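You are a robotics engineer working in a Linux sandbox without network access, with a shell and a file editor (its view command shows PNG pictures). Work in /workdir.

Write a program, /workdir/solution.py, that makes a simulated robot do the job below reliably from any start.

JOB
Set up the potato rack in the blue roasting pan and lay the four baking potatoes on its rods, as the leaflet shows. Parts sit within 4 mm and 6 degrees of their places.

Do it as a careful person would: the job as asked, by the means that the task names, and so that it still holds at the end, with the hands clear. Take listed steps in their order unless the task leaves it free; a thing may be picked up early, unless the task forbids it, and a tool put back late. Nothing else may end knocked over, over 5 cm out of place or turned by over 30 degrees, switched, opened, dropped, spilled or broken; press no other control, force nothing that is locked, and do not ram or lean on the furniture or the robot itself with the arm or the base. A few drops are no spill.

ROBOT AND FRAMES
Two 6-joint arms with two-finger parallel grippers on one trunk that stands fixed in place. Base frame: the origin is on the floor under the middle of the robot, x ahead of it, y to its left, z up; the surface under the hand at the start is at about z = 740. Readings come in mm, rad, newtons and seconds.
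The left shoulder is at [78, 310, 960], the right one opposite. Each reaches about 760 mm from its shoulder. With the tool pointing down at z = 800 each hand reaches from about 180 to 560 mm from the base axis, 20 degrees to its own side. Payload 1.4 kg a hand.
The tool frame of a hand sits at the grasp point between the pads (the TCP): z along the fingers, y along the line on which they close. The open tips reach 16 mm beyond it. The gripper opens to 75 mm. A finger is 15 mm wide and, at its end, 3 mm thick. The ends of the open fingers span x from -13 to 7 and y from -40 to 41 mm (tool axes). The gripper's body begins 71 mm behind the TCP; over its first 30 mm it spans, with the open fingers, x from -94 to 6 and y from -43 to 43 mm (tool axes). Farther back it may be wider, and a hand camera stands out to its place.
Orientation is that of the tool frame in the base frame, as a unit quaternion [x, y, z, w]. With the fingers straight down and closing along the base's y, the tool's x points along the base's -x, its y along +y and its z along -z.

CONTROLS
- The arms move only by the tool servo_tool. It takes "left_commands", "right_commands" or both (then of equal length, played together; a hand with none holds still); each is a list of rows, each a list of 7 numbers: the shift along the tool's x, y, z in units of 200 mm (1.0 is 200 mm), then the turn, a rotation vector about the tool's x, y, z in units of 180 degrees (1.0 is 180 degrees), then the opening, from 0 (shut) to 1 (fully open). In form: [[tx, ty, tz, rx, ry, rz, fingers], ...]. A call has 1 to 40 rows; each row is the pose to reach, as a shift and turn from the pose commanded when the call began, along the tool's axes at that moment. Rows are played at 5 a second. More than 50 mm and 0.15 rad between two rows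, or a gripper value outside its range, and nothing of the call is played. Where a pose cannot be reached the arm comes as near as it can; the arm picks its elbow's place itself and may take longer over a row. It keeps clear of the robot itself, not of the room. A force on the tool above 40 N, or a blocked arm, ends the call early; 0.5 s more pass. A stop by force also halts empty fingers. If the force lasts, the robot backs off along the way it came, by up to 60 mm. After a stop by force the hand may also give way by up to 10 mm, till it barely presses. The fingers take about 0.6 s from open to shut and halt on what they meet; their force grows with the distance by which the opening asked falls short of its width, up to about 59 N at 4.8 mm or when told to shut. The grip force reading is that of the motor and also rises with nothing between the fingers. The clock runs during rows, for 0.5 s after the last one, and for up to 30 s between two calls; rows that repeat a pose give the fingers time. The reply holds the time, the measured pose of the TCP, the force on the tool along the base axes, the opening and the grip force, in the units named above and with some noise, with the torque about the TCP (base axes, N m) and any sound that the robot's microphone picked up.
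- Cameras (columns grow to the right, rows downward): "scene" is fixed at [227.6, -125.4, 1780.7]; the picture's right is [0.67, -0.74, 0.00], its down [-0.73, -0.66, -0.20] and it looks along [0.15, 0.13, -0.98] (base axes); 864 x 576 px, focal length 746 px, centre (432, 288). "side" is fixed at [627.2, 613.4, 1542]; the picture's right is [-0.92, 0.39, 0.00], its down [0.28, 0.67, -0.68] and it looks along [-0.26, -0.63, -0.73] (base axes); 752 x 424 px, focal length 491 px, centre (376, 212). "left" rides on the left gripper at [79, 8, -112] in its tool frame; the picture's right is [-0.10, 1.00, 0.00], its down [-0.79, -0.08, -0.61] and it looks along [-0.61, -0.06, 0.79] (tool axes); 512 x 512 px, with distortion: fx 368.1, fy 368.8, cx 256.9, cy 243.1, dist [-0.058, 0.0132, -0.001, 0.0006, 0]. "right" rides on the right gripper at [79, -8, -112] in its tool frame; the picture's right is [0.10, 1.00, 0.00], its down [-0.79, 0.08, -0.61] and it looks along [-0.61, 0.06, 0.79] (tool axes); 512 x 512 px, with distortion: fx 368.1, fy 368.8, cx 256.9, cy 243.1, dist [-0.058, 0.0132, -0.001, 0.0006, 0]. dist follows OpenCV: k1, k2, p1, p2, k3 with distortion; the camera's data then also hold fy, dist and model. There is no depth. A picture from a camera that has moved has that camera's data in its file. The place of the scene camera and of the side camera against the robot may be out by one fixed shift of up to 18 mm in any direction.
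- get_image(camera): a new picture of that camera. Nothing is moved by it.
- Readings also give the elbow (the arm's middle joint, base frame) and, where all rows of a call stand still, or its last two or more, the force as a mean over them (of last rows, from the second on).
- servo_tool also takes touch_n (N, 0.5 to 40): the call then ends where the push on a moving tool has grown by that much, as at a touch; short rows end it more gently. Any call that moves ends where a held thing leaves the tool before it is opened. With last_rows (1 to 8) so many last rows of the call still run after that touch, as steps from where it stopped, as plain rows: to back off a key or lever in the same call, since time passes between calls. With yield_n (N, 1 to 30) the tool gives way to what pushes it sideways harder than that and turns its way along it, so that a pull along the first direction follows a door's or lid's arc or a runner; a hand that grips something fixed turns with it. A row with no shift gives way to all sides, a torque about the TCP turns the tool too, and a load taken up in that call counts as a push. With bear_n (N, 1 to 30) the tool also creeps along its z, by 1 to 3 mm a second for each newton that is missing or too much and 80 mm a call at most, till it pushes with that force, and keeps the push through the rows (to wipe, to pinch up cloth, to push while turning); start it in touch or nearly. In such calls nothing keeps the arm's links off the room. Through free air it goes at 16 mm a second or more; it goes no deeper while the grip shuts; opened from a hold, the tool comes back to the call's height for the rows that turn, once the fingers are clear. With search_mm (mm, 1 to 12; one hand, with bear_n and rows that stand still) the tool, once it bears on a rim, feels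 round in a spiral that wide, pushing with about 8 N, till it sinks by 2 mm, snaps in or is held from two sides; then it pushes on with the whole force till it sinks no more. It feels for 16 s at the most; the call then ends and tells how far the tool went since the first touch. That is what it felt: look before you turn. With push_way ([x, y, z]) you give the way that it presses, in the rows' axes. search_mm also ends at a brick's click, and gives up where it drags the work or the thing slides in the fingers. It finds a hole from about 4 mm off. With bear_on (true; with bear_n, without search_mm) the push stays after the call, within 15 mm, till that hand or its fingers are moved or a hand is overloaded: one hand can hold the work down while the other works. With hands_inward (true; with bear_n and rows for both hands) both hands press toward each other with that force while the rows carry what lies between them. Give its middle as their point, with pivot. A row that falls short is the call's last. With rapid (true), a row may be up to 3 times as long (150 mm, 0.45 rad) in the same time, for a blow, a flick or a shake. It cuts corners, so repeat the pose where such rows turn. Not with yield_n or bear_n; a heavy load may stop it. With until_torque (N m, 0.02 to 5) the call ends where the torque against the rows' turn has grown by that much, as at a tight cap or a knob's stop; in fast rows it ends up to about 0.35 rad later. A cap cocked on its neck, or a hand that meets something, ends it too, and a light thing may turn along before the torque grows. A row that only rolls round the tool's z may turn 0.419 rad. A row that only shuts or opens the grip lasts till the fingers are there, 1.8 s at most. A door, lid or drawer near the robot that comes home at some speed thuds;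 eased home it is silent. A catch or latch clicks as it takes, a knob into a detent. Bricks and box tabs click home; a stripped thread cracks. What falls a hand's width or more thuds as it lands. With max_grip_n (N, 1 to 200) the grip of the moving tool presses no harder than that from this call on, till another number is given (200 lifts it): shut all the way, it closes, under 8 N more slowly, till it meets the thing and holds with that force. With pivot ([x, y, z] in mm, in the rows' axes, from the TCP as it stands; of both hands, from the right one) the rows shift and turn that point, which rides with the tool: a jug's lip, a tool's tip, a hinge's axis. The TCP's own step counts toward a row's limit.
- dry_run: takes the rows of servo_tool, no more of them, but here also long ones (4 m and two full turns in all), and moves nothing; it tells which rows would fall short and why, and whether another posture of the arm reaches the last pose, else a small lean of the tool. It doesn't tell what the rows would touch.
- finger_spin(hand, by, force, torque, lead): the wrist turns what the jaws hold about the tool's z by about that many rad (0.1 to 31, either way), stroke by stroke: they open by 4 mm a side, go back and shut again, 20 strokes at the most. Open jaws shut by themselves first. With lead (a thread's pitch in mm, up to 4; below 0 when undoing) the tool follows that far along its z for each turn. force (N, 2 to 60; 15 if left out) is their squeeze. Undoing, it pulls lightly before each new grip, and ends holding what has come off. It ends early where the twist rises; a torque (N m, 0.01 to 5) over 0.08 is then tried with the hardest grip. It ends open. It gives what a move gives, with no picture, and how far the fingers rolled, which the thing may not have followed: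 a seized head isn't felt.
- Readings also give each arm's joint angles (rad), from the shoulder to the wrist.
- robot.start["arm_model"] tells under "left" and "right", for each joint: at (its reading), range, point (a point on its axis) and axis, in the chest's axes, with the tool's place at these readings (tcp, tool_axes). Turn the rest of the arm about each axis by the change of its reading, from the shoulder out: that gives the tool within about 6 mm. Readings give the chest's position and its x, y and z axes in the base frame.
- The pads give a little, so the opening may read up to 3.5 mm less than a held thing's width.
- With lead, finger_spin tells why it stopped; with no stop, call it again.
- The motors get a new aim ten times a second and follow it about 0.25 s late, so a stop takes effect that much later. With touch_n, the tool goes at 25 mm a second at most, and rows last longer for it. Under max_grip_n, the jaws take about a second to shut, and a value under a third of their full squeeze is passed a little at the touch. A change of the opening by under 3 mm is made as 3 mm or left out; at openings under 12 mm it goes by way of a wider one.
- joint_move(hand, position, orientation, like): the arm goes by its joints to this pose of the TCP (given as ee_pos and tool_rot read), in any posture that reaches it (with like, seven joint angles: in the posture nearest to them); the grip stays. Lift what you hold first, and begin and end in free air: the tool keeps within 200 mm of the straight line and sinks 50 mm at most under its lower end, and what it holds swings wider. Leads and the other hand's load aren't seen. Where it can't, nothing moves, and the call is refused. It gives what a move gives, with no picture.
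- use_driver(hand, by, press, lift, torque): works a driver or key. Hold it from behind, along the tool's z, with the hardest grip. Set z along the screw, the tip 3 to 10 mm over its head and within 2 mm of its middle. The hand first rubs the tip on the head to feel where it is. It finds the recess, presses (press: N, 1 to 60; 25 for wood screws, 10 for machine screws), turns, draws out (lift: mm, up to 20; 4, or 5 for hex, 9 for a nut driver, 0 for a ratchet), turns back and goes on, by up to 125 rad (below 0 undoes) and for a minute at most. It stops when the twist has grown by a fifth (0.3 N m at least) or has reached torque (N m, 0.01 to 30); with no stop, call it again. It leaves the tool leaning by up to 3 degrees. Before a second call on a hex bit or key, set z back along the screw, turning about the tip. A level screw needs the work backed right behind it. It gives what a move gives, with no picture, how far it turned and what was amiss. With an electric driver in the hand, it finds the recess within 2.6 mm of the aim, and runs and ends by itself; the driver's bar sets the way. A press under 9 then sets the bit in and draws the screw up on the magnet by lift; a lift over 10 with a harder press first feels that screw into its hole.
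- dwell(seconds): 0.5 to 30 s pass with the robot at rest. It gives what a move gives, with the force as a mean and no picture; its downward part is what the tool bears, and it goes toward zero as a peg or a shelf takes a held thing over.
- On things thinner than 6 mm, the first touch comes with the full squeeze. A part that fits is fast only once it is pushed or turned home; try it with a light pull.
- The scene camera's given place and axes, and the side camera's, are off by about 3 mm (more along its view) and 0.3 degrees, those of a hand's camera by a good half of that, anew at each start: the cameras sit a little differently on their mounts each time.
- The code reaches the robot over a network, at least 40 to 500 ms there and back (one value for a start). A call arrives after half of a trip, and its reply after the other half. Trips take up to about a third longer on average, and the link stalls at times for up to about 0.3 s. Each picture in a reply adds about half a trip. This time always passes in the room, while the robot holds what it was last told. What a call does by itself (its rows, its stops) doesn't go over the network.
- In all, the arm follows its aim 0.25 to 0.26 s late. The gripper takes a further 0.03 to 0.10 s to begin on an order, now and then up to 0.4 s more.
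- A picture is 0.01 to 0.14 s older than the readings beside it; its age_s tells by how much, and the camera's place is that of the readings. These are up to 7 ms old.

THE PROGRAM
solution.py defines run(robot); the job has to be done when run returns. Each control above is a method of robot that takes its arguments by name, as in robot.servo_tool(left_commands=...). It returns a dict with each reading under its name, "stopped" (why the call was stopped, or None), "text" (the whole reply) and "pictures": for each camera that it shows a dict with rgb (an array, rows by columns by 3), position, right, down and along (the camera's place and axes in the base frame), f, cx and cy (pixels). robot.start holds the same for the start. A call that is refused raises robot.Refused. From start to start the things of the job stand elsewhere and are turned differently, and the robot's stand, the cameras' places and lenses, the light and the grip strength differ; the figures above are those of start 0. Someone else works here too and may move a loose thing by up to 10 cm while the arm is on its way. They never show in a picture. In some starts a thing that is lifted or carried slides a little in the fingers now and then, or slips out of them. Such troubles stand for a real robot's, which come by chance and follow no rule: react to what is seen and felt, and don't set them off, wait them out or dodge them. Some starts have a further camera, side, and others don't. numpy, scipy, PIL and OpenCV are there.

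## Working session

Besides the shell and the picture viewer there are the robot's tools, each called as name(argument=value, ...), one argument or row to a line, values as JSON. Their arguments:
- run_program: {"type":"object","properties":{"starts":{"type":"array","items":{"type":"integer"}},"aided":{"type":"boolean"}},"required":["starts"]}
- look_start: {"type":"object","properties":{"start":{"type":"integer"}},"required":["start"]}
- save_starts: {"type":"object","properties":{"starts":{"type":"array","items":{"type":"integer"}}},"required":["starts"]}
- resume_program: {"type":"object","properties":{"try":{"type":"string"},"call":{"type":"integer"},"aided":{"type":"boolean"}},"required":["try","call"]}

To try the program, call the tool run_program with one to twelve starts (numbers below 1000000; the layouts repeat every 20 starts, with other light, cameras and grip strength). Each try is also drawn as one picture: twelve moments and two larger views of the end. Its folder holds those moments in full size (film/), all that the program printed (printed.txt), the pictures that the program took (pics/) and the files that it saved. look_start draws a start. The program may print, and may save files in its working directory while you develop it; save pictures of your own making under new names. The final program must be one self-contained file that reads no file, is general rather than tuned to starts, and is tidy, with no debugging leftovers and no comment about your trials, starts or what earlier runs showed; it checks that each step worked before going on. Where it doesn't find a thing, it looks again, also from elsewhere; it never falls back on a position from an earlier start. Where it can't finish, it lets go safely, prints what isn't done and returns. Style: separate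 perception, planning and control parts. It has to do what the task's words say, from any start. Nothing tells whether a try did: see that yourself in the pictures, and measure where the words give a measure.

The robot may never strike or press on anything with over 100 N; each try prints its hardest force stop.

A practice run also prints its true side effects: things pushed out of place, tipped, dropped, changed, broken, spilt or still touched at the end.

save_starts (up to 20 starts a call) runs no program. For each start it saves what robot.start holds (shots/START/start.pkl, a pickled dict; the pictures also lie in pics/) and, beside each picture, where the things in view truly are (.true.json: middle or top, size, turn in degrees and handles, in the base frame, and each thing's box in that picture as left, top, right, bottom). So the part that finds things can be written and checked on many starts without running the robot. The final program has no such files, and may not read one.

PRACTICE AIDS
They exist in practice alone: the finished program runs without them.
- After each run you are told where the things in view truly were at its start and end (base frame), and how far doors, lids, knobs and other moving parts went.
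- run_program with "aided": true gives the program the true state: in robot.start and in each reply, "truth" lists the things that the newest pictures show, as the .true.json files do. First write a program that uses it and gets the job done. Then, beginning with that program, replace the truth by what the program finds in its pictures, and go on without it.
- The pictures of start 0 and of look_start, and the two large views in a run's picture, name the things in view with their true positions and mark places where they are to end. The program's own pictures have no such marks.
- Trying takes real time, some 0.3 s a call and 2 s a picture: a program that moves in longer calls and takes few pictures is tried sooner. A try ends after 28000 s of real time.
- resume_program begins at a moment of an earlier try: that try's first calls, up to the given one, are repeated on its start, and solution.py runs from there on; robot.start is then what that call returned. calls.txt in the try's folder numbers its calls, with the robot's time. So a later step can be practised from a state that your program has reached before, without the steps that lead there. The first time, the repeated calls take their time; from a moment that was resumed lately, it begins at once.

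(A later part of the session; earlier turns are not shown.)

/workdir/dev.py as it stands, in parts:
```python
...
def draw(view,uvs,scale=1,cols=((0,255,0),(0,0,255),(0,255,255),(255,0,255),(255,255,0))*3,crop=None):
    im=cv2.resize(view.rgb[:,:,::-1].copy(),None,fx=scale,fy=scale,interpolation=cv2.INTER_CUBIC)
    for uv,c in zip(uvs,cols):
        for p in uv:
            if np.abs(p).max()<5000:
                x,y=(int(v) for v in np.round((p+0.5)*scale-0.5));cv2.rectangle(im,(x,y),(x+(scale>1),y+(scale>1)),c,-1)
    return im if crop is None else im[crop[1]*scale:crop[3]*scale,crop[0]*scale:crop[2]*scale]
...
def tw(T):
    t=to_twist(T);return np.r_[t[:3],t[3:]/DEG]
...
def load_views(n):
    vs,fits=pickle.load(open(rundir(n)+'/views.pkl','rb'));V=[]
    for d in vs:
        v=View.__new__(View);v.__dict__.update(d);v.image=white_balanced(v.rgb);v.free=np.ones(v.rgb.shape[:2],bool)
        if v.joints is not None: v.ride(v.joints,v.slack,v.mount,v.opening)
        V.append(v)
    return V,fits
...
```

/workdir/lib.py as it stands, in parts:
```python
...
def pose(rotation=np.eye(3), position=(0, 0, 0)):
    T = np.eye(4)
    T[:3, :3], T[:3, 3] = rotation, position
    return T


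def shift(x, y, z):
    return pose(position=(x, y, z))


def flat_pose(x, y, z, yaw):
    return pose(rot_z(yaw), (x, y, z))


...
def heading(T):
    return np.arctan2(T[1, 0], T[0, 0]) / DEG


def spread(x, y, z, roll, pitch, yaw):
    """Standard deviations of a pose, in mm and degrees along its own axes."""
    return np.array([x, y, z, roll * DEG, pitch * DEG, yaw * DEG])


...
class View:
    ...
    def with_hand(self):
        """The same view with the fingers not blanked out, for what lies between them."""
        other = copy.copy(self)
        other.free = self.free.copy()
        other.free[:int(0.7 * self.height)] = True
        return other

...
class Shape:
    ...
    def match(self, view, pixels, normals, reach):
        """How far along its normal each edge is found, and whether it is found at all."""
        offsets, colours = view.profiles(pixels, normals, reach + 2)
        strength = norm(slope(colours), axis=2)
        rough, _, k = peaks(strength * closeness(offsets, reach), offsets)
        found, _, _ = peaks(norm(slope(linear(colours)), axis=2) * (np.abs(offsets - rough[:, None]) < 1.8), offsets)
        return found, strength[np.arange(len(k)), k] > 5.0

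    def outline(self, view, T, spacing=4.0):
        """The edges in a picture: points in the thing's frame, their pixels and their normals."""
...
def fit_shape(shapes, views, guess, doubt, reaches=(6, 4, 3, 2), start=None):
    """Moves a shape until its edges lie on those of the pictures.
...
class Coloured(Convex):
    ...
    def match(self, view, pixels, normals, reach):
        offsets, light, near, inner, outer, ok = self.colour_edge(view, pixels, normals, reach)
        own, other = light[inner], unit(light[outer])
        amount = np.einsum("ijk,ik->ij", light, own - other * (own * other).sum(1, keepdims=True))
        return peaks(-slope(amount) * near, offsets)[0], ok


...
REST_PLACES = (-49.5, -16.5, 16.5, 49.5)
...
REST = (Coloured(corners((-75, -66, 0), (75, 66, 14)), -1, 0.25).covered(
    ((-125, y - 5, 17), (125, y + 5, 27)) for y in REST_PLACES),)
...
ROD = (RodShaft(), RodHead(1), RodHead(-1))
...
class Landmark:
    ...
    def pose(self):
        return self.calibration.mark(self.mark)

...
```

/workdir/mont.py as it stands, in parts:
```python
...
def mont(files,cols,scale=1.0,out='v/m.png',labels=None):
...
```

```bash
cd /workdir; cat src/60_job.py dbg.py e1.py dev.py build.sh sim.py simrun.py
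```

```text
# ======================================================================================
# THE JOB
# ======================================================================================

PAN_FLOOR = 3.5
PLATE_GRIP = (-38, 0, 36)
PLATE_BALLS = box_balls((-80, 0, 0), (80, 0, 52), 3)
NEAR_CORNER, FAR_CORNER = shift(-76, 0, 0), shift(76, 0, 0)


class Job:
    def __init__(self, robot):
        self.robot = robot
        self.calibration = Calibration({hand: Chain(robot.start, hand) for hand in HANDS})
        self.room = Room()
        self.arms = {hand: Arm(robot, hand, self.calibration, self.room) for hand in HANDS}
        self.arms["left"].other, self.arms["right"].other = self.arms["right"], self.arms["left"]
        self.rack = []
        self.scene_shift = np.eye(4)

    def overview(self):
        view = View("scene", self.robot.get_image(camera="scene")["pictures"]["scene"])
        view.pose = self.scene_shift @ view.given
        return view

    def park(self, arm):
        arm.travel(pose(DOWN, (280, 440 * SIDE[arm.hand], 960)))

    def find_things(self):
        self.room.put("unknown", shift(0, 0, TABLE_Z), (300, -700, 0), (800, 500, 100))
        for arm in self.arms.values():
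            arm.fingers(0)
            self.park(arm)
        self.room.drop("unknown")
        self.first = self.overview()
        found = survey(self.first)
        self.pan = Landmark(PAN_OUTLINE, PAN, self.calibration, found["pan"])
        self.holder = Landmark(HOLDER[0], HOLDER, self.calibration, found["holder"])
        self.rest, self.potatoes = found["rest"], found["potatoes"]
        self.room.put("leaflet", shift(self.pan.pose[0, 3] + 100, self.pan.pose[1, 3], TABLE_Z) @ pose(rot_y(30)),
                      (0, -240, 0), (100, 240, 320))
        self.room.put("others", shift(0, self.rest[1, 3] - 130, TABLE_Z), (330, -400, 0), (800, 0, 120))
        self.update_room()
        for arm in self.arms.values():
            self.calibrate(arm)
            self.park(arm)
        moved = (self.pan.pose - found["pan"] + self.holder.pose - found["holder"])[:2, 3] / 2
        self.scene_shift = shift(*moved, 0)
        self.rest, self.potatoes = self.scene_shift @ self.rest, [self.scene_shift @ T for T in self.potatoes]
        self.update_room()

    def update_room(self):
        self.room.put("pan", self.pan.pose, (-85, -135, 0), (85, 135, 28))
        self.room.put("holder", self.holder.pose, (-38, -88, 0), (38, 88, 58))
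        self.room.put("rest", self.rest, (-122, -66, 0), (122, 66, 30))
        for k, (low, high) in enumerate(self.rack):
            self.room.put("rack %d" % k, self.pan.pose, low, high)
        for k, T in enumerate(self.potatoes):
            self.room.put("potato %d" % k, T, (-44, -27, -20), (44, 27, 21))

    def look_at(self, arm, target, yaw, pitch, distance, row_angle, gap=25.0):
        """Takes a picture of a point from as near to the given way as the arm can."""
        arm.plan.other_arm = arm.other.plan.balls(arm.other.angles)
        changes = sorted(itertools.product((0, 12, -12, 25, -25, 45, -45), (0, 8, -8, 16, -16, 26), (0, -25, 30, 60)),
                         key=lambda c: abs(c[0]) / 15 + abs(c[1]) / 8 + abs(c[2]) / 25)
        T = arm.plan.first_free((aim_camera(arm.mount, target, yaw + a, pitch + b, distance + c, row_angle)
                                 for a, b, c in changes), gap)
        if T is None:
            raise Trouble("the %s arm has no place to look from" % arm.hand)
        arm.travel(T)
        return arm.look()

    def calibrate(self, arm):
        """Looks at the pan and the holder from several sides, coming nearer as the arm's errors become known."""
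        ways = [(20, 0, 330, 0.1), (55, 5, 310, 0.25), (90, 15, 280, 0.4), (25, 25, 240, 0.1),
                (0, 5, 330, 0.1), (40, 15, 300, 0.1), (70, 5, 330, 0.2), (10, 20, 280, 0.1)]
        seen = 0
        for yaw, pitch, distance, share in ways:
            target = (1 - share) * self.pan.pose[:3, 3] + share * self.holder.pose[:3, 3] + [0, 0, 20]
            view = self.look_at(arm, target, -SIDE[arm.hand] * yaw, pitch, distance, 12, (70, 50, 40, 35)[seen])
            if self.pan.sight(view) is not None or self.pan.find_again(view) is not None:
                self.holder.sight(view)
                self.update_room()
                seen += 1
            if seen == 4:
                return
        raise Trouble("the %s hand's camera doesn't find the pan" % arm.hand)

    # ---- plates

    def track_plate(self, arm, view, distance=10, turn=10):
        """Finds how the plate sits in the fingers."""
        view, tool = view.with_hand(), self.calibration.tool(view)
        view.pose = self.calibration.camera(view)
        T = PLATE_EDGE_ON[0].search(view, tool @ arm.held, PLATE_GRIP, distance, turn)
        fit = fit_shape(PLATE_EDGE_ON, [view], T, spread(1, 0.7, 1, 0.3, 1, 0.3), (3, 2, 2))
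        if not fit.good(100, 0.6):
            raise Trouble("the plate isn't where the fingers took it")
        arm.hold(inv(tool) @ fit.pose, PLATE_BALLS)

    def take_plate(self, arm, slot, seat):
        source = shift(slot, 0, 6) @ pose(rot_z(-90 * SIDE[arm.hand]))
        for pitch in (20, 23, 26, 30, 34):
            grip = grasp(pitch, 0, PLATE_GRIP)
            angles = [arm.plan.angles(lifted(T @ grip, 45)) for T in (self.pan.pose @ seat, self.holder.pose @ source)]
            if all(q is not None and q[2] > 58 * DEG for q in angles):
                break
        arm.fingers(30)
        arm.travel(lifted(self.holder.pose @ source @ grip, 55))
        holder = self.holder.sight(arm.look())
        if holder is None:
            raise Trouble("the holder isn't where it was")
        arm.line(holder @ source @ grip)
        arm.settle(inv(grip), holder @ source, spread(2, 1, 2, 1, 1, 0.7))
        arm.fingers(0, 200)
        if arm.opening < 2.5:
            raise Trouble("the fingers missed the plate")
        arm.hold(inv(grip), PLATE_BALLS)
        self.holder.touched()
        arm.line(lifted(arm.tool, 50))
        self.track_plate(arm, arm.look())

    def hover(self, arm, point, goal, height):
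        """Brings a frame on the tool to where the shoulder's turn will sink it onto the goal."""
        q = arm.plan.angles(goal @ inv(point), 0.01, arm.angles)
        if q is None:
            raise Trouble("the %s arm can't reach there" % arm.hand)
        q[1] += height / (goal[2, :3] @ arm.chain.jacobian(q, goal)[:3, 1])
        arm.line(arm.chain.forward(q))

    def see_slot(self, arm):
        view = arm.look()
        self.track_plate(arm, view)
        pan = self.pan.sight(view.without(apply(arm.tool @ arm.held, PLATE[0].vertices)), self.rack)
        if pan is None:
            raise Trouble("the pan isn't where it was")
        return pan

    def insert_plate(self, arm, seat):
        """Lowers the plate's near corner into its slot, then the far one."""
        arm.travel(lifted(self.pan.pose @ seat @ inv(arm.held), 60))
        pan, tolerance = self.see_slot(arm), spread(1.2, 0.35, 4, 1.2, 0.7, 0.2)
        for aside, yaw in ((0, 0), (0, 0), (0, 0.45), (0, -0.45), (0.8, 0), (-0.8, 0), (0, 0.9), (0, -0.9)):
            entry = seat @ shift(2, aside, POST_TOP - PAN_FLOOR) @ NEAR_CORNER @ pose(rot_z(yaw) @ rot_y(-4.5))
            self.hover(arm, arm.held @ NEAR_CORNER, pan @ entry, 10)
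            for _ in range(6):
                pan = self.see_slot(arm)
                if np.abs(arm.miss(arm.held @ NEAR_CORNER, pan @ entry, tolerance, 10)[0]).max() < 1.3:
                    break
                arm.settle(arm.held @ NEAR_CORNER, pan @ entry, tolerance, 10)
            note('aligned',_,tw(inv(pan@seat)@arm.tool@arm.held@shift(0,0,26)),rel_true('notched',arm))
            self.pan.touched()
            if self.sink_plate(arm, pan):
                break
            arm.line(lifted(arm.tool, 25), 6, False)
        else:
            raise Trouble("the plate doesn't go into its slots")
        arm.line(pan @ seat @ shift(0, 0, -2) @ inv(arm.held), 4, False)
        note('seated',tw(inv(pan@seat)@arm.tool@arm.held),arm.reply[arm.hand+'_contact_force'])
        arm.fingers(22)
        arm.hold(None)
        arm.line(lifted(arm.tool, 45))
        arm.look()
        note('left',rel_true('notched',arm))
        y = seat[1, 3]
        self.rack.append(((-81, y - 4, 0), (81, y + 4, 56)))
        self.update_room()

    def sink_plate(self, arm, pan):
        """Sinks the plate till both corners are between their posts; False if it comes to rest on them."""
        def height():
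            return max((inv(pan) @ arm.tool @ arm.held @ corner)[2, 3] for corner in (NEAR_CORNER, FAR_CORNER))

        for press in (0, 2, 5, 9):
            before = height()
            if before < POST_TOP - 4:
                return True
            came = arm.sink(arm.held @ FAR_CORNER, min(before - POST_TOP + 7, 16), press)
            note('  sunk',round(came,1),round(height(),1),arm.reply[arm.hand+'_contact_force'])
            if press and came < 1.5:
                break
        return height() < POST_TOP - 4

    def set_plates(self):
        for hand, slot in (("right", 24), ("left", -24)):
            arm, seat = self.arms[hand], shift(0, 110 * SIDE[hand], PAN_FLOOR)
            self.take_plate(arm, slot, seat)
            self.insert_plate(arm, seat)
            arm.fingers(0)
            self.park(arm)


# ---------------- dev only
import pickle,time
np.set_printoptions(precision=2,suppress=True,linewidth=200)
def tw(T):
    t=to_twist(T);return np.r_[t[:3],t[3:]/DEG]
VIEWS=[];MOVES=[];FOLLOWS=[];FITS=[];TRUTH={};TRUTHS=[]
_look=Arm.look
def look_(s):
    v=_look(s);v.index=len(VIEWS);v.truth=TRUTH.get('t');v.opening=s.opening;VIEWS.append(v);return v
Arm.look=look_
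_fit=fit_shape
def fit_shape(shapes,views,guess,doubt,reaches=(6,4,3,2),start=None):
    f=_fit(shapes,views,guess,doubt,reaches,start)
    if reaches[-1]<4:
        for v in views:
            U=[];M=[]
            for sh in shapes:
                p,uv,n=sh.outline(v,f.pose)
                if len(p): o,ok=sh.match(v,uv,n,3);U.append(uv);M.append((uv+n*o[:,None])[ok])
            if U: FITS.append((getattr(v,'index',-1),np.vstack(U),np.vstack(M)))
        LOG.append(fmt('   fit',[getattr(v,'index',-1) for v in views],type(shapes[0]).__name__,f.count,round(f.share,2),tw(inv(guess)@f.pose)))
    return f
class Spy:
    def __init__(s,r): s.r=r;s.start=r.start;s.Refused=r.Refused;s.n=0
    def __getattr__(s,k):
        def f(**kw):
            r=getattr(s.r,k)(**kw);s.n+=1
            if k=='servo_tool': MOVES.append((s.n,kw,{a:b for a,b in r.items() if a not in ('pictures','truth')}))
            if r.get('truth'):
                TRUTH['t']=r['truth'];TRUTHS.append((s.n,r['truth']))
            if r.get('stopped') or 'sound' in r['text'].lower(): say('  !!',s.n,r.get('stopped'),[l for l in r['text'].split('\n') if 'sound' in l.lower() or 'hear' in l.lower()])
            return r
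        return f
LOG=[]
def fmt(*a): return ' '.join(str(x) for x in a)
def note(*a): LOG.append(fmt(*a))
def say(*a): note(*a);print(*a)
def rel_true(name,arm):
    p=true('pan');t=true(name)
    if not p or not t: return None
    P=flat_pose(*p[0][0][:2],740,p[0][1]+90);c,y,tilt=min(t,key=lambda x:norm(np.array(x[0])-arm.tool[:3,3]))
    return 'TRUE',apply(inv(P),c),round((y-p[0][1]-90+45)%90-45),tilt,'pan',p[0][0][:2],p[0][1]
def dump(job=None):
    open('log.txt','w').write('\n'.join(LOG))
    out=[]
    for v in VIEWS:
        w=copy.copy(v);w.image=None;w.free=None;out.append(w.__dict__)
    pickle.dump((out,FITS),open('views.pkl','wb'));pickle.dump(TRUTHS,open('truths.pkl','wb'));pickle.dump((MOVES,FOLLOWS),open('moves.pkl','wb'))
def true(name):
    t=TRUTH.get('t',[]);t=t['things'] if isinstance(t,dict) else t
    return [(x['centre'],x['yaw'],x['tilt']) for x in t if name in x['name']]

_follow=Arm.follow
def follow_(s,path,*a,**k):
    r0=s.readings.copy();a0=s.angles.copy();aim0=s.aim.copy();d0=s.droop.copy()
    try: _follow(s,path,*a,**k)
    finally: FOLLOWS.append(dict(hand=s.hand,n=len(path),r0=r0,a0=a0,aim0=aim0,goal=np.array(path[-1]),a1=s.angles.copy(),r1=s.readings.copy(),aim=s.aim.copy(),droop=d0))
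Arm.follow=follow_
import traceback
def run(robot):
    robot=Spy(robot);job=Job(robot)
    try:
        job.find_things()
        note('chi',job.calibration.solve(),'pan',tw(job.pan.pose),true('pan'))
        for h in HANDS: note('offsets',h,job.calibration.offsets(h)/DEG,tw(job.calibration.mount_error(h)),job.calibration.play(h)/DEG)
        job.set_plates();say('plates done')
        arm=job.arms['right'];R=facing(job.rest,(1,0,0));arm.fingers(26)
        job.look_at(arm,R[:3,3]+[0,0,20],heading(R),5,300,12);note('rest view',len(VIEWS)-1,tw(R))
        for y in (49.5,-16.5):
            arm.travel(lifted(R@shift(0,y,22)@grasp(30,0,(-46,0,5)),50));arm.look()
        job.park(arm);arm=job.arms['left'];arm.fingers(75)
        for T in job.potatoes:
            T=facing(T,(1,0,0))
            G=arm.plan.first_free([lifted(T@grasp(b,0,(0,0,6)),60) for b in (15,20,25,30,35,40,45)],10)
            if G is not None: arm.travel(G);arm.look();note('potato view',len(VIEWS)-1,tw(T))
        job.park(arm)
    except Trouble as e: say('TROUBLE',e)
    except Exception: say(traceback.format_exc())
    finally: dump()
from lib import *
import pickle
from mont import mont
np.set_printoptions(precision=2,suppress=True,linewidth=170)
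def draw(view,uvs,scale=1,cols=((0,255,0),(0,0,255),(0,255,255),(255,0,255),(255,255,0))*3,crop=None):
    im=cv2.resize(view.rgb[:,:,::-1].copy(),None,fx=scale,fy=scale,interpolation=cv2.INTER_CUBIC)
    for uv,c in zip(uvs,cols):
        for p in uv:
            if np.abs(p).max()<5000:
                x,y=(int(v) for v in np.round((p+0.5)*scale-0.5));cv2.rectangle(im,(x,y),(x+(scale>1),y+(scale>1)),c,-1)
    return im if crop is None else im[crop[1]*scale:crop[3]*scale,crop[0]*scale:crop[2]*scale]
def old_views(run,start):
    st=pickle.load(open(f'shots/{start}/start.pkl','rb'));ch={h:Chain(st,h) for h in HANDS};V=[];prev={}
    for t,c,r,last,cmd in pickle.load(open(f'runs/{run}/log.pkl','rb')):
        v=View(r['pictures'][c]);v.name=c;v.tag=t
        if c in HANDS:
            v.joints=read_joints(ch[c],last,c);v.mount=inv(ch[c].forward(v.joints))@v.given;v.opening=last[c+'_gripper_width']
        V.append(v)
    return ch,V
def old_views(run,start):
    st=pickle.load(open(f'shots/{start}/start.pkl','rb'));ch={h:Chain(st,h) for h in HANDS};V=[];prev={}
    for t,c,r,last,cmd in pickle.load(open(f'runs/{run}/log.pkl','rb')):
        v=View(c,r['pictures'][c]);v.tag=t
        if c in HANDS:
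            q=read_joints(ch[c],last,c);v.opening=last[c+'_gripper_width'];pq=prev.get(c,q);prev[c]=q;v.ride(q,np.clip((q-pq)/(0.3*DEG),-1,1),inv(ch[c].forward(q))@v.given,v.opening)
        V.append(v)
    return ch,V
def tw(T):
    t=to_twist(T);return np.r_[t[:3],t[3:]/DEG]
def show(v,shapes,T,scale=2,crop=None,reach=3):
    U=[];M=[]
    for sh in shapes:
        p,uv,n=sh.outline(v,T)
        if len(p): o,ok=sh.match(v,uv,n,reach);U.append(uv);M.append((uv+n*o[:,None])[ok])
    return draw(v,[np.vstack(U),np.vstack(M)] if U else [],scale,crop=crop)
import json
def truth(i,name): return [x for x in json.load(open(f'shots/{i}/pics/000_scene.true.json'))['things'] if x['name']==name]
import glob
def rundir(n): return glob.glob(f'runs/{n:03d}_*' if isinstance(n,int) else f'runs/{n[0]:03d}_start{n[1]}')[0]
def load_views(n):
    vs,fits=pickle.load(open(rundir(n)+'/views.pkl','rb'));V=[]
    for d in vs:
        v=View.__new__(View);v.__dict__.update(d);v.image=white_balanced(v.rgb);v.free=np.ones(v.rgb.shape[:2],bool)
        if v.joints is not None: v.ride(v.joints,v.slack,v.mount,v.opening)
        V.append(v)
    return V,fits
def overlay(n,idx,scale=1,cols=3,out='v/a.png',crop=None,marks=True):
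    V,F=load_views(n);ims=[]
    for i in idx:
        U=[f[1] for f in F if f[0]==i];M=[f[2] for f in F if f[0]==i]
        ims.append(draw(V[i],[np.vstack(U),np.vstack(M)] if U and marks else [],scale,crop=crop))
    mont(ims,cols,1.0,out,idx)
def follows(n,a=0,b=None):
    M,F=pickle.load(open(rundir(n)+'/moves.pkl','rb'))
    for k,f in list(enumerate(F))[a:b]:
        print(k,f['hand'][0],f['n'],'want',(f['goal']-f['a0'])/DEG,'miss',(f['a1']-f['goal'])/DEG,'aim-r',(f['aim']-f['r1'])/DEG,'droop',f['droop']/DEG)
#!/bin/bash
cd /workdir; cat src/*.py > lib.py; cat lib.py $1 > solution.py; python3 -c "import ast;ast.parse(open('solution.py').read())"
# kinematic stand-in, only to catch coding errors
import pickle,numpy as np,lib
from lib import *
class Fake:
    class Refused(Exception): pass
    def __init__(s,i):
        s.start=pickle.load(open(f'shots/{i}/start.pkl','rb'));s.ch={h:Chain(s.start,h) for h in HANDS};s.r=dict(s.start)
        s.q={h:np.array(s.start[h+'_joint angles'])[Chain.JOINTS] for h in HANDS}
        s.m={h:inv(s.ch[h].forward(s.q[h]))@View(h,s.start['pictures'][h]).given for h in HANDS}
    def servo_tool(s,**kw):
        for h in HANDS:
            if h+'_commands' in kw:
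                T0=s.ch[h].forward(s.q[h]);P=np.eye(4)
                for r in kw[h+'_commands']:
                    D=from_twist(np.r_[np.array(r[:3])*200,np.array(r[3:6])*np.pi]);d=to_twist(inv(P)@D);assert norm(d[:3])<50 and norm(d[3:])<.15;P=D
                    s.q[h]=s.ch[h].inverse(T0@D,s.q[h])
                q=np.zeros(7);q[Chain.JOINTS]=s.q[h];s.r.update({h+'_joint angles':q,h+'_ee_pos':(T0@D)[:3,3],h+'_gripper_width':r[6]*75})
        return dict(s.r,stopped=None,text='')
    def get_image(s,camera):
        p=dict(s.start['pictures'][camera])
        if camera in HANDS:
            T=s.ch[camera].forward(s.q[camera])@s.m[camera];p.update(position=T[:3,3],right=T[:3,0],down=T[:3,1],along=T[:3,2])
        return dict(pictures={camera:p},stopped=None,text='')
import sys,runpy,sim
F=sim.Fake(int(sys.argv[1]));F.dwell=lambda seconds:dict(F.r,stopped=None,text='')
runpy.run_path('solution.py')['run'](F)
```

View /workdir/start0/pics/000_scene.png

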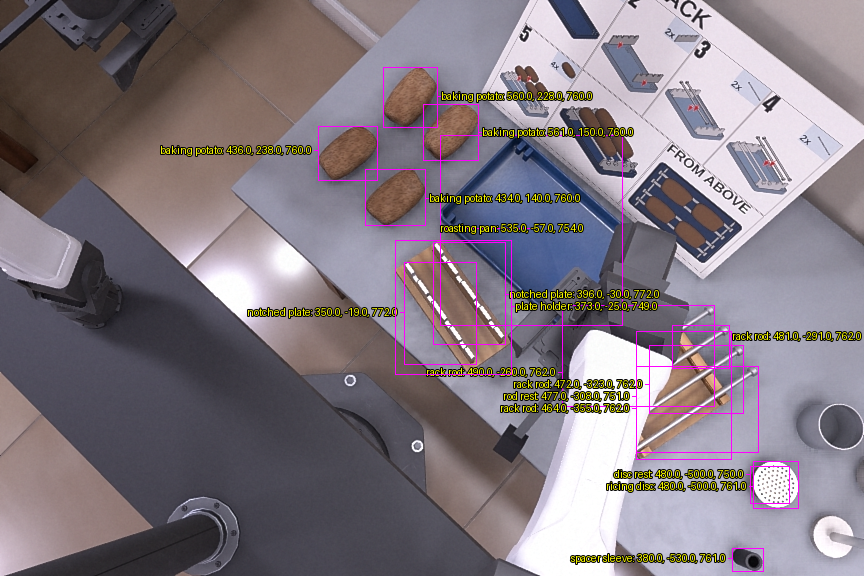

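```bash
cd /workdir; for s in 0 1 2 3 4 5; do grep -h "rest view\|potato view" runs/011_start$s/log.txt; echo; done; cat mont.py; ls runs; ls pics | head -30
```

```text
rest view 20 [ 479.16 -307.43  740.      0.      0.    -15.  ]
potato view 23 [566.66 230.07 760.3    0.     0.    10.  ]
potato view 24 [441.66 142.57 760.3    0.     0.     0.  ]
potato view 25 [444.16 240.07 760.3    0.     0.   -10.  ]
potato view 26 [569.16 152.57 760.3    0.     0.     0.  ]

rest view 20 [ 497.25 -241.6   740.      0.      0.     12.  ]
potato view 23 [612.25 275.9  760.3    0.     0.    10.  ]
potato view 24 [487.25 188.4  760.3    0.     0.     0.  ]
potato view 25 [489.75 285.9  760.3    0.     0.   -10.  ]
potato view 26 [614.75 198.4  760.3    0.     0.     0.  ]

rest view 21 [ 511.94 -276.69  740.      0.      0.      3.  ]
potato view 24 [601.94 273.31 760.3    0.     0.    10.  ]
potato view 25 [476.94 185.81 760.3    0.     0.   -10.  ]
potato view 26 [604.44 195.81 760.3    0.     0.     0.  ]
potato view 27 [479.44 283.31 760.3    0.     0.   -10.  ]

rest view 19 [ 441.04 -264.03  740.      0.      0.     -9.  ]
potato view 22 [561.04 285.97 760.3    0.     0.    10.  ]
potato view 23 [433.54 195.97 760.3    0.     0.   -10.  ]
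potato view 24 [563.54 205.97 760.3    0.     0.     0.  ]
potato view 25 [436.04 295.97 760.3    0.     0.   -10.  ]

rest view 20 [ 527.21 -340.64  740.      0.      0.    -12.  ]
potato view 23 [609.71 221.86 760.3    0.     0.    10.  ]
potato view 24 [479.71 134.36 760.3    0.     0.   -10.  ]
potato view 25 [609.71 144.36 760.3    0.     0.     0.  ]
potato view 26 [484.71 231.86 760.3    0.     0.   -10.  ]

rest view 21 [ 482.18 -320.84  740.      0.      0.     -3.  ]
potato view 24 [607.18 219.16 760.3    0.     0.    10.  ]
potato view 25 [482.18 131.66 760.3    0.     0.   -10.  ]
potato view 26 [484.68 229.16 760.3    0.     0.   -10.  ]
potato view 27 [609.68 141.66 760.3    0.     0.     0.  ]

import cv2,numpy as np,sys
def mont(files,cols,scale=1.0,out='v/m.png',labels=None):
    ims=[]
    for i,f in enumerate(files):
        im=cv2.imread(f) if isinstance(f,str) else f
        im=cv2.resize(im,None,fx=scale,fy=scale,interpolation=cv2.INTER_AREA if scale<1 else cv2.INTER_CUBIC)
        if labels: cv2.putText(im,str(labels[i]),(5,20),0,0.7,(0,255,255),2)
        ims.append(im)
    h=max(i.shape[0] for i in ims);w=max(i.shape[1] for i in ims)
    rows=(len(ims)+cols-1)//cols
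    M=np.zeros((rows*h,cols*w,3),np.uint8)
    for i,im in enumerate(ims):
        r,c=divmod(i,cols);M[r*h:r*h+im.shape[0],c*w:c*w+im.shape[1]]=im
    cv2.imwrite(out,M)
002_start16
003_start3
004_start5
005_start16
006_start1
007_start1
008_start1
009_start1
010_start1
011_start0
011_start1
011_start2
011_start3
011_start4
011_start5
```

```bash
cd /workdir; python3 -c "
from dev import *
V,F=load_views((11,0));V2,_=load_views((11,3))
mont([draw(v,[]) for v in (V[20],V[21],V[22],V2[19],V2[20],V2[21])],3,1.0,'v/a.png')
print(V[21].truth)
"
```

```text
[{'name': 'roasting pan', 'centre': [535.0, -57.0, 754.0], 'size': [270.0, 170.0, 28.0], 'yaw': -91.0, 'tilt': 0, 'foot_top_z': [740.0, 768.0]}, {'name': 'notched plate', 'centre': [536.0, 53.0, 770.0], 'size': [160.0, 5.0, 52.0], 'yaw': -1.0, 'tilt': 0, 'foot_top_z': [744.0, 796.0]}, {'name': 'notched plate', 'centre': [532.0, -167.0, 770.0], 'size': [160.0, 5.0, 52.0], 'yaw': 178.0, 'tilt': 0, 'foot_top_z': [744.0, 796.0]}, {'name': 'rack rod', 'centre': [490.0, -260.0, 762.0], 'size': [244.0, 14.0, 14.0], 'yaw': -16.0, 'tilt': 9, 'foot_top_z': [754.0, 770.0]}, {'name': 'rack rod', 'centre': [481.0, -291.0, 762.0], 'size': [244.0, 14.0, 14.0], 'yaw': -16.0, 'tilt': 9, 'foot_top_z': [754.0, 770.0]}, {'name': 'rack rod', 'centre': [472.0, -323.0, 762.0], 'size': [244.0, 14.0, 14.0], 'yaw': -16.0, 'tilt': 9, 'foot_top_z': [754.0, 770.0]}, {'name': 'rack rod', 'centre': [464.0, -355.0, 762.0], 'size': [244.0, 14.0, 14.0], 'yaw': -16.0, 'tilt': 9, 'foot_top_z': [754.0, 770.0]}, {'name': 'baking potato', 'centre': [434.0, 140.0, 760.0], 'size': [88.0, 54.0, 42.0], 'yaw': -6.0, 'tilt': 13, 'foot_top_z': [732.0, 788.0]}, {'name': 'baking potato', 'centre': [436.0, 238.0, 760.0], 'size': [88.0, 54.0, 42.0], 'yaw': 175.0, 'tilt':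 13, 'foot_top_z': [732.0, 788.0]}, {'name': 'baking potato', 'centre': [561.0, 150.0, 760.0], 'size': [88.0, 54.0, 42.0], 'yaw': -178.0, 'tilt': 13, 'foot_top_z': [732.0, 788.0]}, {'name': 'baking potato', 'centre': [560.0, 228.0, 760.0], 'size': [88.0, 54.0, 42.0], 'yaw': 7.0, 'tilt': 13, 'foot_top_z': [732.0, 788.0]}, {'name': 'rod rest', 'centre': [477.0, -308.0, 751.0], 'size': [132.0, 150.0, 22.0], 'yaw': -106.0, 'tilt': 0, 'foot_top_z': [740.0, 762.0]}, {'name': 'plate holder', 'centre': [372.0, -25.0, 749.0], 'size': [176.0, 76.0, 18.0], 'yaw': -103.0, 'tilt': 0, 'foot_top_z': [740.0, 758.0]}, {'name': 'ricing disc', 'centre': [480.0, -500.0, 761.0], 'size': [59.0, 59.0, 2.0], 'yaw': -90.0, 'tilt': 0, 'foot_top_z': [760.0, 762.0]}, {'name': 'disc rest', 'centre': [480.0, -500.0, 750.0], 'size': [50.0, 50.0, 20.0], 'yaw': -90.0, 'tilt': 0, 'foot_top_z': [740.0, 760.0]}, {'name': 'spacer sleeve', 'centre': [380.0, -530.0, 761.0], 'size': [22.0, 22.0, 42.0], 'yaw': -90.0, 'tilt': 0, 'foot_top_z': [740.0, 782.0]}]
```

View /workdir/v/a.png

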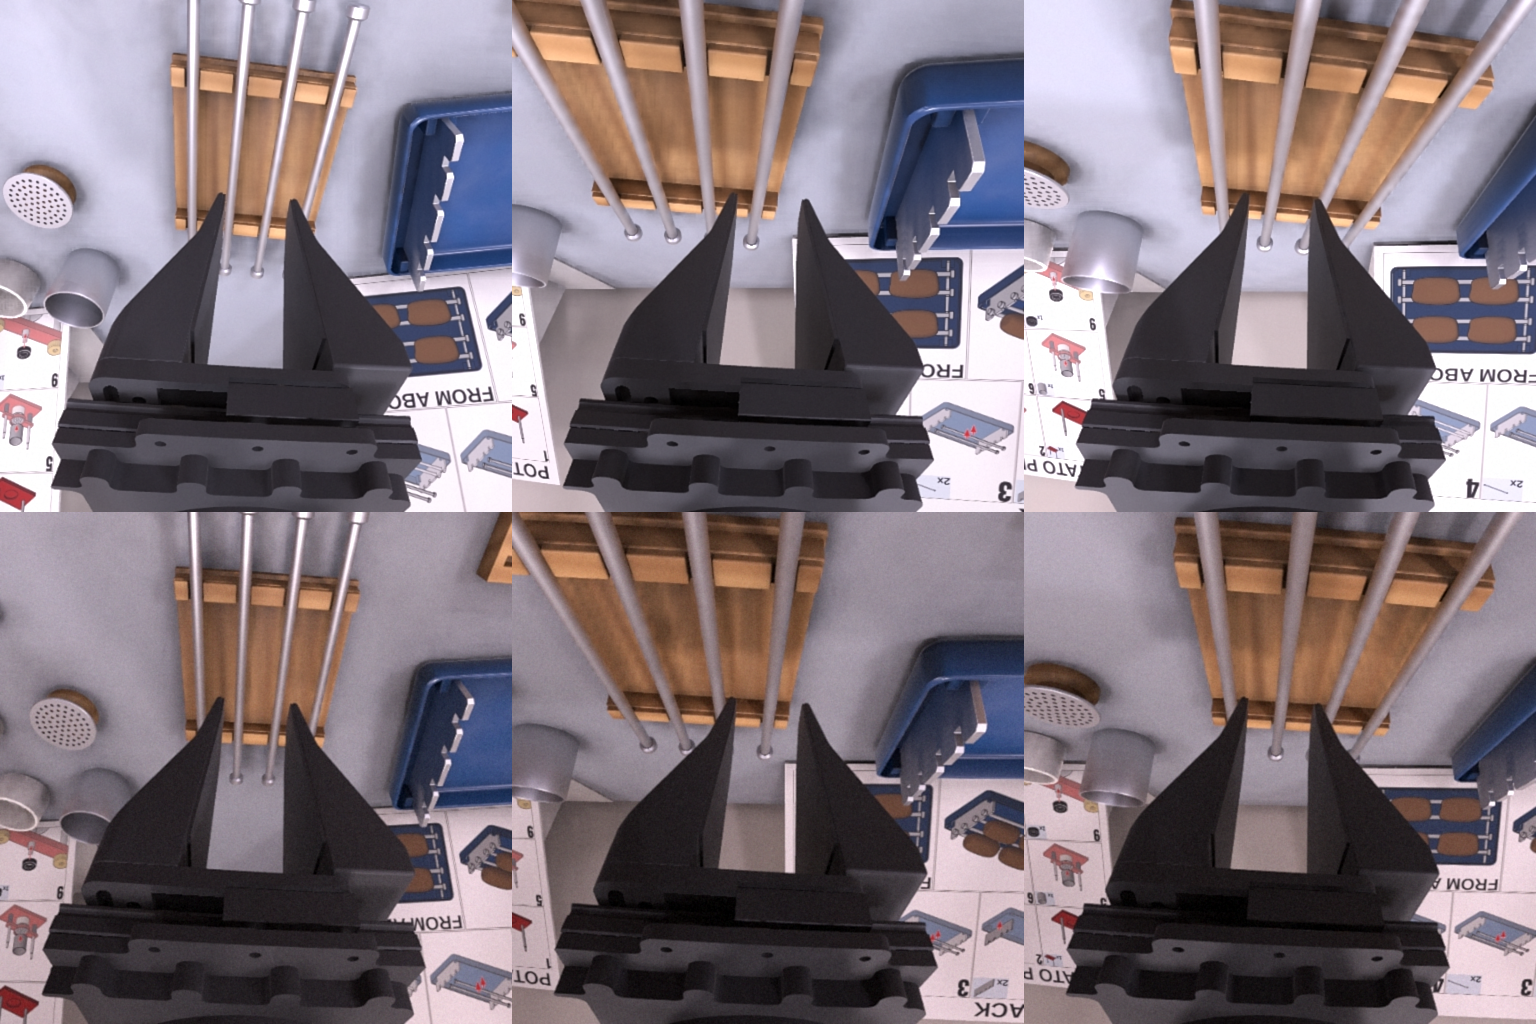

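```bash
cd /workdir; cat > r1.py <<'E'
from dev import *
ims=[]
for s,i0 in ((0,20),(1,20),(2,21),(3,19),(4,20),(5,21)):
    V,F=load_views((11,s))
    line=[l for l in open(f'runs/011_start{s}/log.txt') if l.startswith('rest view')][0]
    t=np.array(line.split('[')[1].split(']')[0].split(),float);R=flat_pose(*t[:3],t[5])
    tr=[x for x in V[i0].truth if x['name']=='rack rod'];rs=[x for x in V[i0].truth if x['name']=='rod rest'][0]
    pan=[x for x in V[i0].truth if x['name']=='roasting pan'][0]
    print(s,'rest true',rs['centre'],rs['yaw']+90,'survey',t)
    for i in (i0,i0+1,i0+2):
        v=V[i].with_hand() if 0 else V[i]
        f=fit_shape(REST,[v],R,spread(10,10,2,.5,.5,5),(16,10,6,4,3))
        print(' view',i,'rest',f.count,round(f.share,2),tw(f.pose))
        if i==i0: R=f.pose
        U=[];M=[]
        for y in REST_PLACES:
            G=R@shift(0,y,22)
            g=fit_shape(ROD,[v],G,spread(4,3,2,.01,.7,1.5),(8,6,4,3,2))
            c=min(tr,key=lambda x:norm(np.array(x['centre'])-g.pose[:3,3]))
            print('    rod',y,g.count,round(g.share,2),'vs guess',tw(inv(G)@g.pose),'vs true',(g.pose[:3,3]-c['centre']),round(heading(g.pose)-c['yaw'],1))
            for sh in ROD:
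                p,uv,n=sh.outline(v,g.pose)
                if len(p): o,ok=sh.match(v,uv,n,3);U.append(uv);M.append((uv+n*o[:,None])[ok])
        p,uv,n=REST[0].outline(v,f.pose);U.append(uv)
        if s in (0,3): ims.append(draw(v,[np.vstack(U),np.vstack(M)],2,crop=(0,0,400,290)))
mont(ims,2,1.0,'v/a.png')
E
python3 r1.py
```

```text
0 rest true [477.0, -308.0, 751.0] -16.0 survey [ 479.16 -307.43  740.      0.      0.    -15.  ]
 view 20 rest 82 0.83 [ 483.15 -310.56  731.13   -0.1    -0.32  -15.9 ]
    rod -49.5 32 0.57 vs guess [-0.    1.49 -0.63  0.   -0.06  0.07] vs true [ 5.88 -1.69 -9.46] 0.2
    rod -16.5 37 0.51 vs guess [-1.41 -0.66  0.24 -0.   -0.25  0.35] vs true [ 4.97 -3.63 -8.63] 0.4
    rod 16.5 53 0.52 vs guess [-1.56 -0.09 -1.81  0.    0.47  0.41] vs true [  5.03  -3.3  -10.71] 0.5
    rod 49.5 38 0.55 vs guess [-1.18 -2.76 -0.33  0.   -0.1   0.09] vs true [ 4.7  -5.23 -9.25] 0.2
 view 21 rest 72 0.65 [ 491.23 -309.92  721.99    0.31    0.08  -16.53]
    rod -49.5 54 0.74 vs guess [ 0.35 -3.32 -0.2   0.   -0.16 -0.04] vs true [ 4.9  -6.41 -9.02] 0.1
    rod -16.5 44 0.62 vs guess [ 1.16 -0.86  1.23  0.   -0.13  0.04] vs true [ 7.38 -4.52 -7.62] 0.1
    rod 16.5 47 0.85 vs guess [ 0.    0.75  0.79  0.    0.15 -0.13] vs true [ 6.75 -2.92 -8.1 ] -0.0
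    rod 49.5 67 0.78 vs guess [-0.3   2.46  0.74  0.    0.23 -0.25] vs true [ 6.98 -0.45 -8.18] -0.1
 view 22 rest 82 0.65 [ 490.2  -314.54  722.21   -0.3     0.69  -16.22]
    rod -49.5 45 0.83 vs guess [ 0.   -0.25  0.83  0.    0.17 -0.25] vs true [ 5.4  -3.36 -8.  ] -0.1
    rod -16.5 70 0.8 vs guess [ 0.41  1.66  0.53  0.    0.15 -0.36] vs true [ 7.35 -1.89 -8.32] -0.3
    rod 16.5 16 0.26 vs guess [ 0.44  0.73  0.26 -0.   -0.11  1.14] vs true [ 7.18 -3.06 -8.62] 1.2
    rod 49.5 32 0.46 vs guess [ 0.    4.05  0.63 -0.   -0.19  1.16] vs true [ 7.7   0.99 -8.29] 1.3
1 rest true [499.0, -239.0, 751.0] 11.0 survey [ 497.25 -241.6   740.      0.      0.     12.  ]
 view 20 rest 79 0.75 [ 499.35 -244.21  729.72   -0.11   -0.39   10.01]
    rod -49.5 30 0.53 vs guess [ 0.01 -1.28 -0.27  0.    0.02  0.9 ] vs true [  0.04  -7.19 -10.43] -0.1
    rod -16.5 30 0.58 vs guess [-0.   -1.05 -0.34 -0.   -0.03  0.04] vs true [  0.26  -6.47 -10.58] -0.9
    rod 16.5 58 0.64 vs guess [-4.48  0.09 -1.45 -0.    0.32  0.09] vs true [ -4.08  -5.63 -11.81] -0.9
    rod 49.5 38 0.6 vs guess [-1.5   0.44 -0.15  0.    0.   -0.35] vs true [ -0.96  -5.26 -10.56] -1.3
 view 21 rest 67 0.59 [ 539.11 -233.28  721.21    0.51   -0.32   10.26]
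    rod -49.5 34 0.46 vs guess [ 0.68 -2.74  0.16  0.   -0.13 -0.03] vs true [ 0.95 -8.51 -9.99] -1.0
    rod -16.5 49 0.68 vs guess [ 0.76 -1.49 -0.36  0.   -0.18  0.02] vs true [  1.08  -6.76 -10.59] -1.0
    rod 16.5 32 0.57 vs guess [ 0.    0.66 -0.45  0.    0.09 -0.51] vs true [  0.22  -4.28 -10.78] -1.5
    rod 49.5 68 0.78 vs guess [ 1.17  3.    0.85  0.    0.09 -0.5 ] vs true [ 1.22 -2.28 -9.56] -1.5
 view 22 rest 75 0.64 [ 509.37 -243.13  717.42    0.1    -0.01   10.06]
    rod -49.5 41 0.75 vs guess [ 0.    0.8  -1.37  0.   -0.01 -0.44] vs true [ -0.32  -5.15 -11.53] -1.4
    rod -16.5 71 0.81 vs guess [ 4.12  2.7   1.23  0.   -0.75 -0.67] vs true [ 3.65 -2.05 -8.99] -1.7
    rod 16.5 22 0.34 vs guess [ 2.08  1.77  1.   -0.   -0.3   0.4 ] vs true [ 2.07 -2.83 -9.31] -0.6
    rod 49.5 36 0.51 vs guess [ 0.    5.01  0.96 -0.   -0.15  1.03] vs true [-0.28 -0.51 -9.45] 0.0
2 rest true [522.0, -275.0, 751.0] 4.0 survey [ 511.94 -276.69  740.      0.      0.      3.  ]
 view 21 rest 83 0.78 [ 513.3  -284.08  731.88    0.01   -0.41    3.29]
    rod -49.5 19 0.33 vs guess [ 0.   -1.79 -0.35  0.    0.02  1.07] vs true [ -8.9  -11.3   -8.47] 0.4
    rod -16.5 28 0.56 vs guess [-0.   -1.34 -0.32  0.   -0.03  0.01] vs true [ -8.83 -10.91  -8.43] -0.7
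    rod 16.5 56 0.62 vs guess [-1.97  0.08 -0.97  0.    0.19  0.3 ] vs true [-10.77  -9.65  -9.1 ] -0.4
    rod 49.5 30 0.52 vs guess [-0.03  0.59  0.1  -0.   -0.06  1.83] vs true [-7.76 -9.09 -8.01] 1.1
 view 22 rest 62 0.54 [ 548.37 -278.46  724.52    0.7    -0.52    3.15]
    rod -49.5 51 0.73 vs guess [ 0.33 -2.02 -0.58  0.   -0.13 -0.16] vs true [ -8.56 -11.5   -8.69] -0.9
    rod -16.5 47 0.67 vs guess [ 0.49 -0.05  0.32  0.   -0.   -0.09] vs true [-8.42 -9.59 -7.79] -0.8
    rod 16.5 41 0.75 vs guess [ 0.    1.89  0.53  0.    0.15 -0.31] vs true [-8.91 -7.73 -7.59] -1.0
    rod 49.5 73 0.84 vs guess [-1.19  3.53  0.91  0.    0.37 -0.58] vs true [-9.1  -6.22 -7.22] -1.3
 view 23 rest 55 0.47 [ 524.91 -285.18  719.07   -0.39    0.19    3.01]
    rod -49.5 42 0.74 vs guess [ 0.    0.68  0.02  0.    0.14 -0.41] vs true [-9.05 -8.83 -8.1 ] -1.1
    rod -16.5 74 0.89 vs guess [-1.57  2.58  0.63  0.    0.47 -0.54] vs true [-10.62  -7.08  -7.5 ] -1.2
    rod 16.5 24 0.38 vs guess [ 0.42  1.6  -0.18 -0.   -0.08  0.47] vs true [-8.47 -8.   -8.3 ] -0.2
    rod 49.5 33 0.49 vs guess [ 0.    4.8   0.25 -0.   -0.18  0.84] vs true [-7.97 -4.88 -7.86] 0.1
3 rest true [445.0, -268.0, 751.0] -8.0 survey [ 441.04 -264.03  740.      0.      0.     -9.  ]
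 view 19 rest 85 0.85 [ 450.08 -261.82  728.72   -0.11   -0.05   -7.07]
    rod -49.5 28 0.52 vs guess [-0.    1.66 -0.44  0.   -0.03 -0.1 ] vs true [  6.17   6.75 -11.63] 0.8
    rod -16.5 54 0.68 vs guess [-1.03 -1.85 -0.58 -0.    0.07  0.27] vs true [  3.79   4.14 -11.83] 1.2
    rod 16.5 56 0.58 vs guess [-1.8  -0.85 -0.94 -0.    0.08  1.21] vs true [  2.21   4.98 -12.25] 2.1
    rod 49.5 31 0.48 vs guess [-1.84  0.61 -0.19  0.   -0.11  1.55] vs true [  1.4    6.18 -11.56] 2.5
 view 20 rest 69 0.61 [ 488.94 -264.6   721.43    0.5    -0.24   -6.99]
    rod -49.5 32 0.41 vs guess [ 1.32 -1.41  1.05  0.   -0.44 -1.41] vs true [  7.11   3.55 -10.12] -0.5
    rod -16.5 43 0.64 vs guess [ 0.53 -2.39  0.7   0.   -0.04 -0.02] vs true [  5.27   3.42 -10.54] 0.9
    rod 16.5 43 0.81 vs guess [ 0.   -0.28  0.8   0.    0.14 -0.27] vs true [  4.06   5.33 -10.51] 0.7
    rod 49.5 75 0.87 vs guess [ 0.75  1.74  2.1   0.    0.12 -0.25] vs true [ 4.12  6.99 -9.28] 0.7
 view 21 rest 78 0.6 [ 459.37 -265.81  718.6    -0.1     0.74   -7.3 ]
    rod -49.5 47 0.9 vs guess [ 0.   -0.74  0.65  0.    0.15 -0.42] vs true [  5.88   4.38 -10.53] 0.5
    rod -16.5 74 0.86 vs guess [ 0.61  1.36  1.02  0.    0.09 -0.46] vs true [  5.81   7.13 -10.23] 0.5
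    rod 16.5 17 0.3 vs guess [ 0.    5.01 -0.15 -0.   -0.25  3.1 ] vs true [  4.72  10.57 -11.47] 4.0
    rod 49.5 34 0.49 vs guess [ 0.    3.62  0.66 -0.   -0.11  1.22] vs true [  3.61   8.95 -10.72] 2.2
4 rest true [528.0, -332.0, 751.0] -12.0 survey [ 527.21 -340.64  740.      0.      0.    -12.  ]
 view 20 rest 87 0.79 [ 517.93 -347.44  732.89   -0.13   -0.26  -13.78]
    rod -49.5 27 0.47 vs guess [ 0.   -2.2  -0.3   0.    0.04  1.34] vs true [-12.48 -17.6   -7.33] -0.4
    rod -16.5 26 0.52 vs guess [ 0.   -1.42 -0.47  0.   -0.04  0.6 ] vs true [-4.43 15.21 -7.55] -1.2
    rod 16.5 42 0.46 vs guess [-4.01 -1.36 -1.33 -0.    0.24  1.41] vs true [-7.44 15.27 -8.48] -0.4
    rod 49.5 31 0.53 vs guess [-1.81 -2.39 -0.66 -0.    0.14 -0.06] vs true [-4.7  13.8  -7.85] -1.8
 view 21 rest 70 0.6 [ 556.88 -354.78  726.1     0.37   -0.27  -13.54]
    rod -49.5 29 0.41 vs guess [ 0.78 -0.19  0.73  0.   -0.37 -1.87] vs true [-11.25 -15.82  -6.29] -3.7
    rod -16.5 47 0.59 vs guess [ 0.96 -2.26  0.92 -0.   -0.1   0.06] vs true [-3.7  14.17 -6.16] -1.7
    rod 16.5 46 0.79 vs guess [ 0.   -0.19  1.45  0.    0.22 -0.16] vs true [-3.28 15.46 -5.69] -1.9
    rod 49.5 64 0.9 vs guess [-0.13  1.63  2.42 -0.    0.31 -0.29] vs true [ -9.11 -14.68  -4.78] -2.1
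 view 22 rest 59 0.57 [ 527.79 -352.35  721.27   -0.33    0.1   -13.94]
    rod -49.5 47 0.81 vs guess [-0.   -0.44 -0.3  -0.    0.03  0.06] vs true [-12.06 -15.88  -7.33] -1.7
    rod -16.5 63 0.93 vs guess [-0.11  1.51  1.81 -0.    0.24 -0.28] vs true [-10.85 -14.91  -5.28] -2.1
    rod 16.5 28 0.38 vs guess [ 1.31  1.1   0.26  0.   -0.27  1.15] vs true [-1.7  16.4  -6.87] -0.6
    rod 49.5 37 0.54 vs guess [ 0.    4.89  0.44 -0.   -0.29  1.63] vs true [ -8.2  -11.56  -6.76] -0.2
5 rest true [488.0, -311.0, 751.0] -2.0 survey [ 482.18 -320.84  740.      0.      0.     -3.  ]
 view 21 rest 87 0.81 [ 479.3  -324.84  732.69   -0.09   -0.19   -4.31]
    rod -49.5 28 0.5 vs guess [ 0.    1.65 -0.47 -0.   -0.03 -0.13] vs true [-10.37 -12.52  -7.7 ] -2.4
    rod -16.5 28 0.56 vs guess [-0.   -2.07 -0.37 -0.   -0.04  0.06] vs true [-8.17 16.68 -7.65] -2.3
    rod 16.5 55 0.61 vs guess [-3.21 -0.13 -1.22 -0.    0.21  0.63] vs true [-11.74 -14.25  -8.57] -1.7
    rod 49.5 29 0.53 vs guess [ 0.    0.58  0.09  0.   -0.06  2.04] vs true [ -7.   -13.86  -7.3 ] -0.3
 view 22 rest 74 0.62 [ 518.04 -324.72  724.84    0.37   -0.51   -3.74]
    rod -49.5 28 0.37 vs guess [ 1.08 -0.25  0.71  0.   -0.34 -1.33] vs true [ -9.44 -14.5   -6.52] -3.6
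    rod -16.5 43 0.6 vs guess [ 0.98 -1.48  0.95 -0.   -0.05  0.32] vs true [ -8.15 -15.8   -6.33] -2.0
    rod 16.5 40 0.71 vs guess [0.   0.21 0.73 0.   0.21 0.06] vs true [ -8.52 -14.14  -6.6 ] -2.3
    rod 49.5 73 0.84 vs guess [-0.27  2.18  1.74 -0.    0.25  0.13] vs true [ -7.16 -12.25  -5.65] -2.2
 view 23 rest 57 0.54 [ 487.51 -327.59  723.22   -0.42    0.8    -4.47]
    rod -49.5 47 0.84 vs guess [ 0.   -0.49  1.1   0.    0.21  0.19] vs true [-10.54 -14.65  -6.14] -2.1
    rod -16.5 72 0.9 vs guess [0.19 1.45 1.93 0.   0.18 0.12] vs true [ -8.72 -12.83  -5.36] -2.2
    rod 16.5 22 0.36 vs guess [ 0.51  2.71  0.4  -0.   -0.31  2.24] vs true [ -7.82 -11.68  -6.93] -0.1
    rod 49.5 34 0.5 vs guess [ 0.    5.18  0.2  -0.   -0.36  1.88] vs true [-6.66 -9.28 -7.19] -0.4
```

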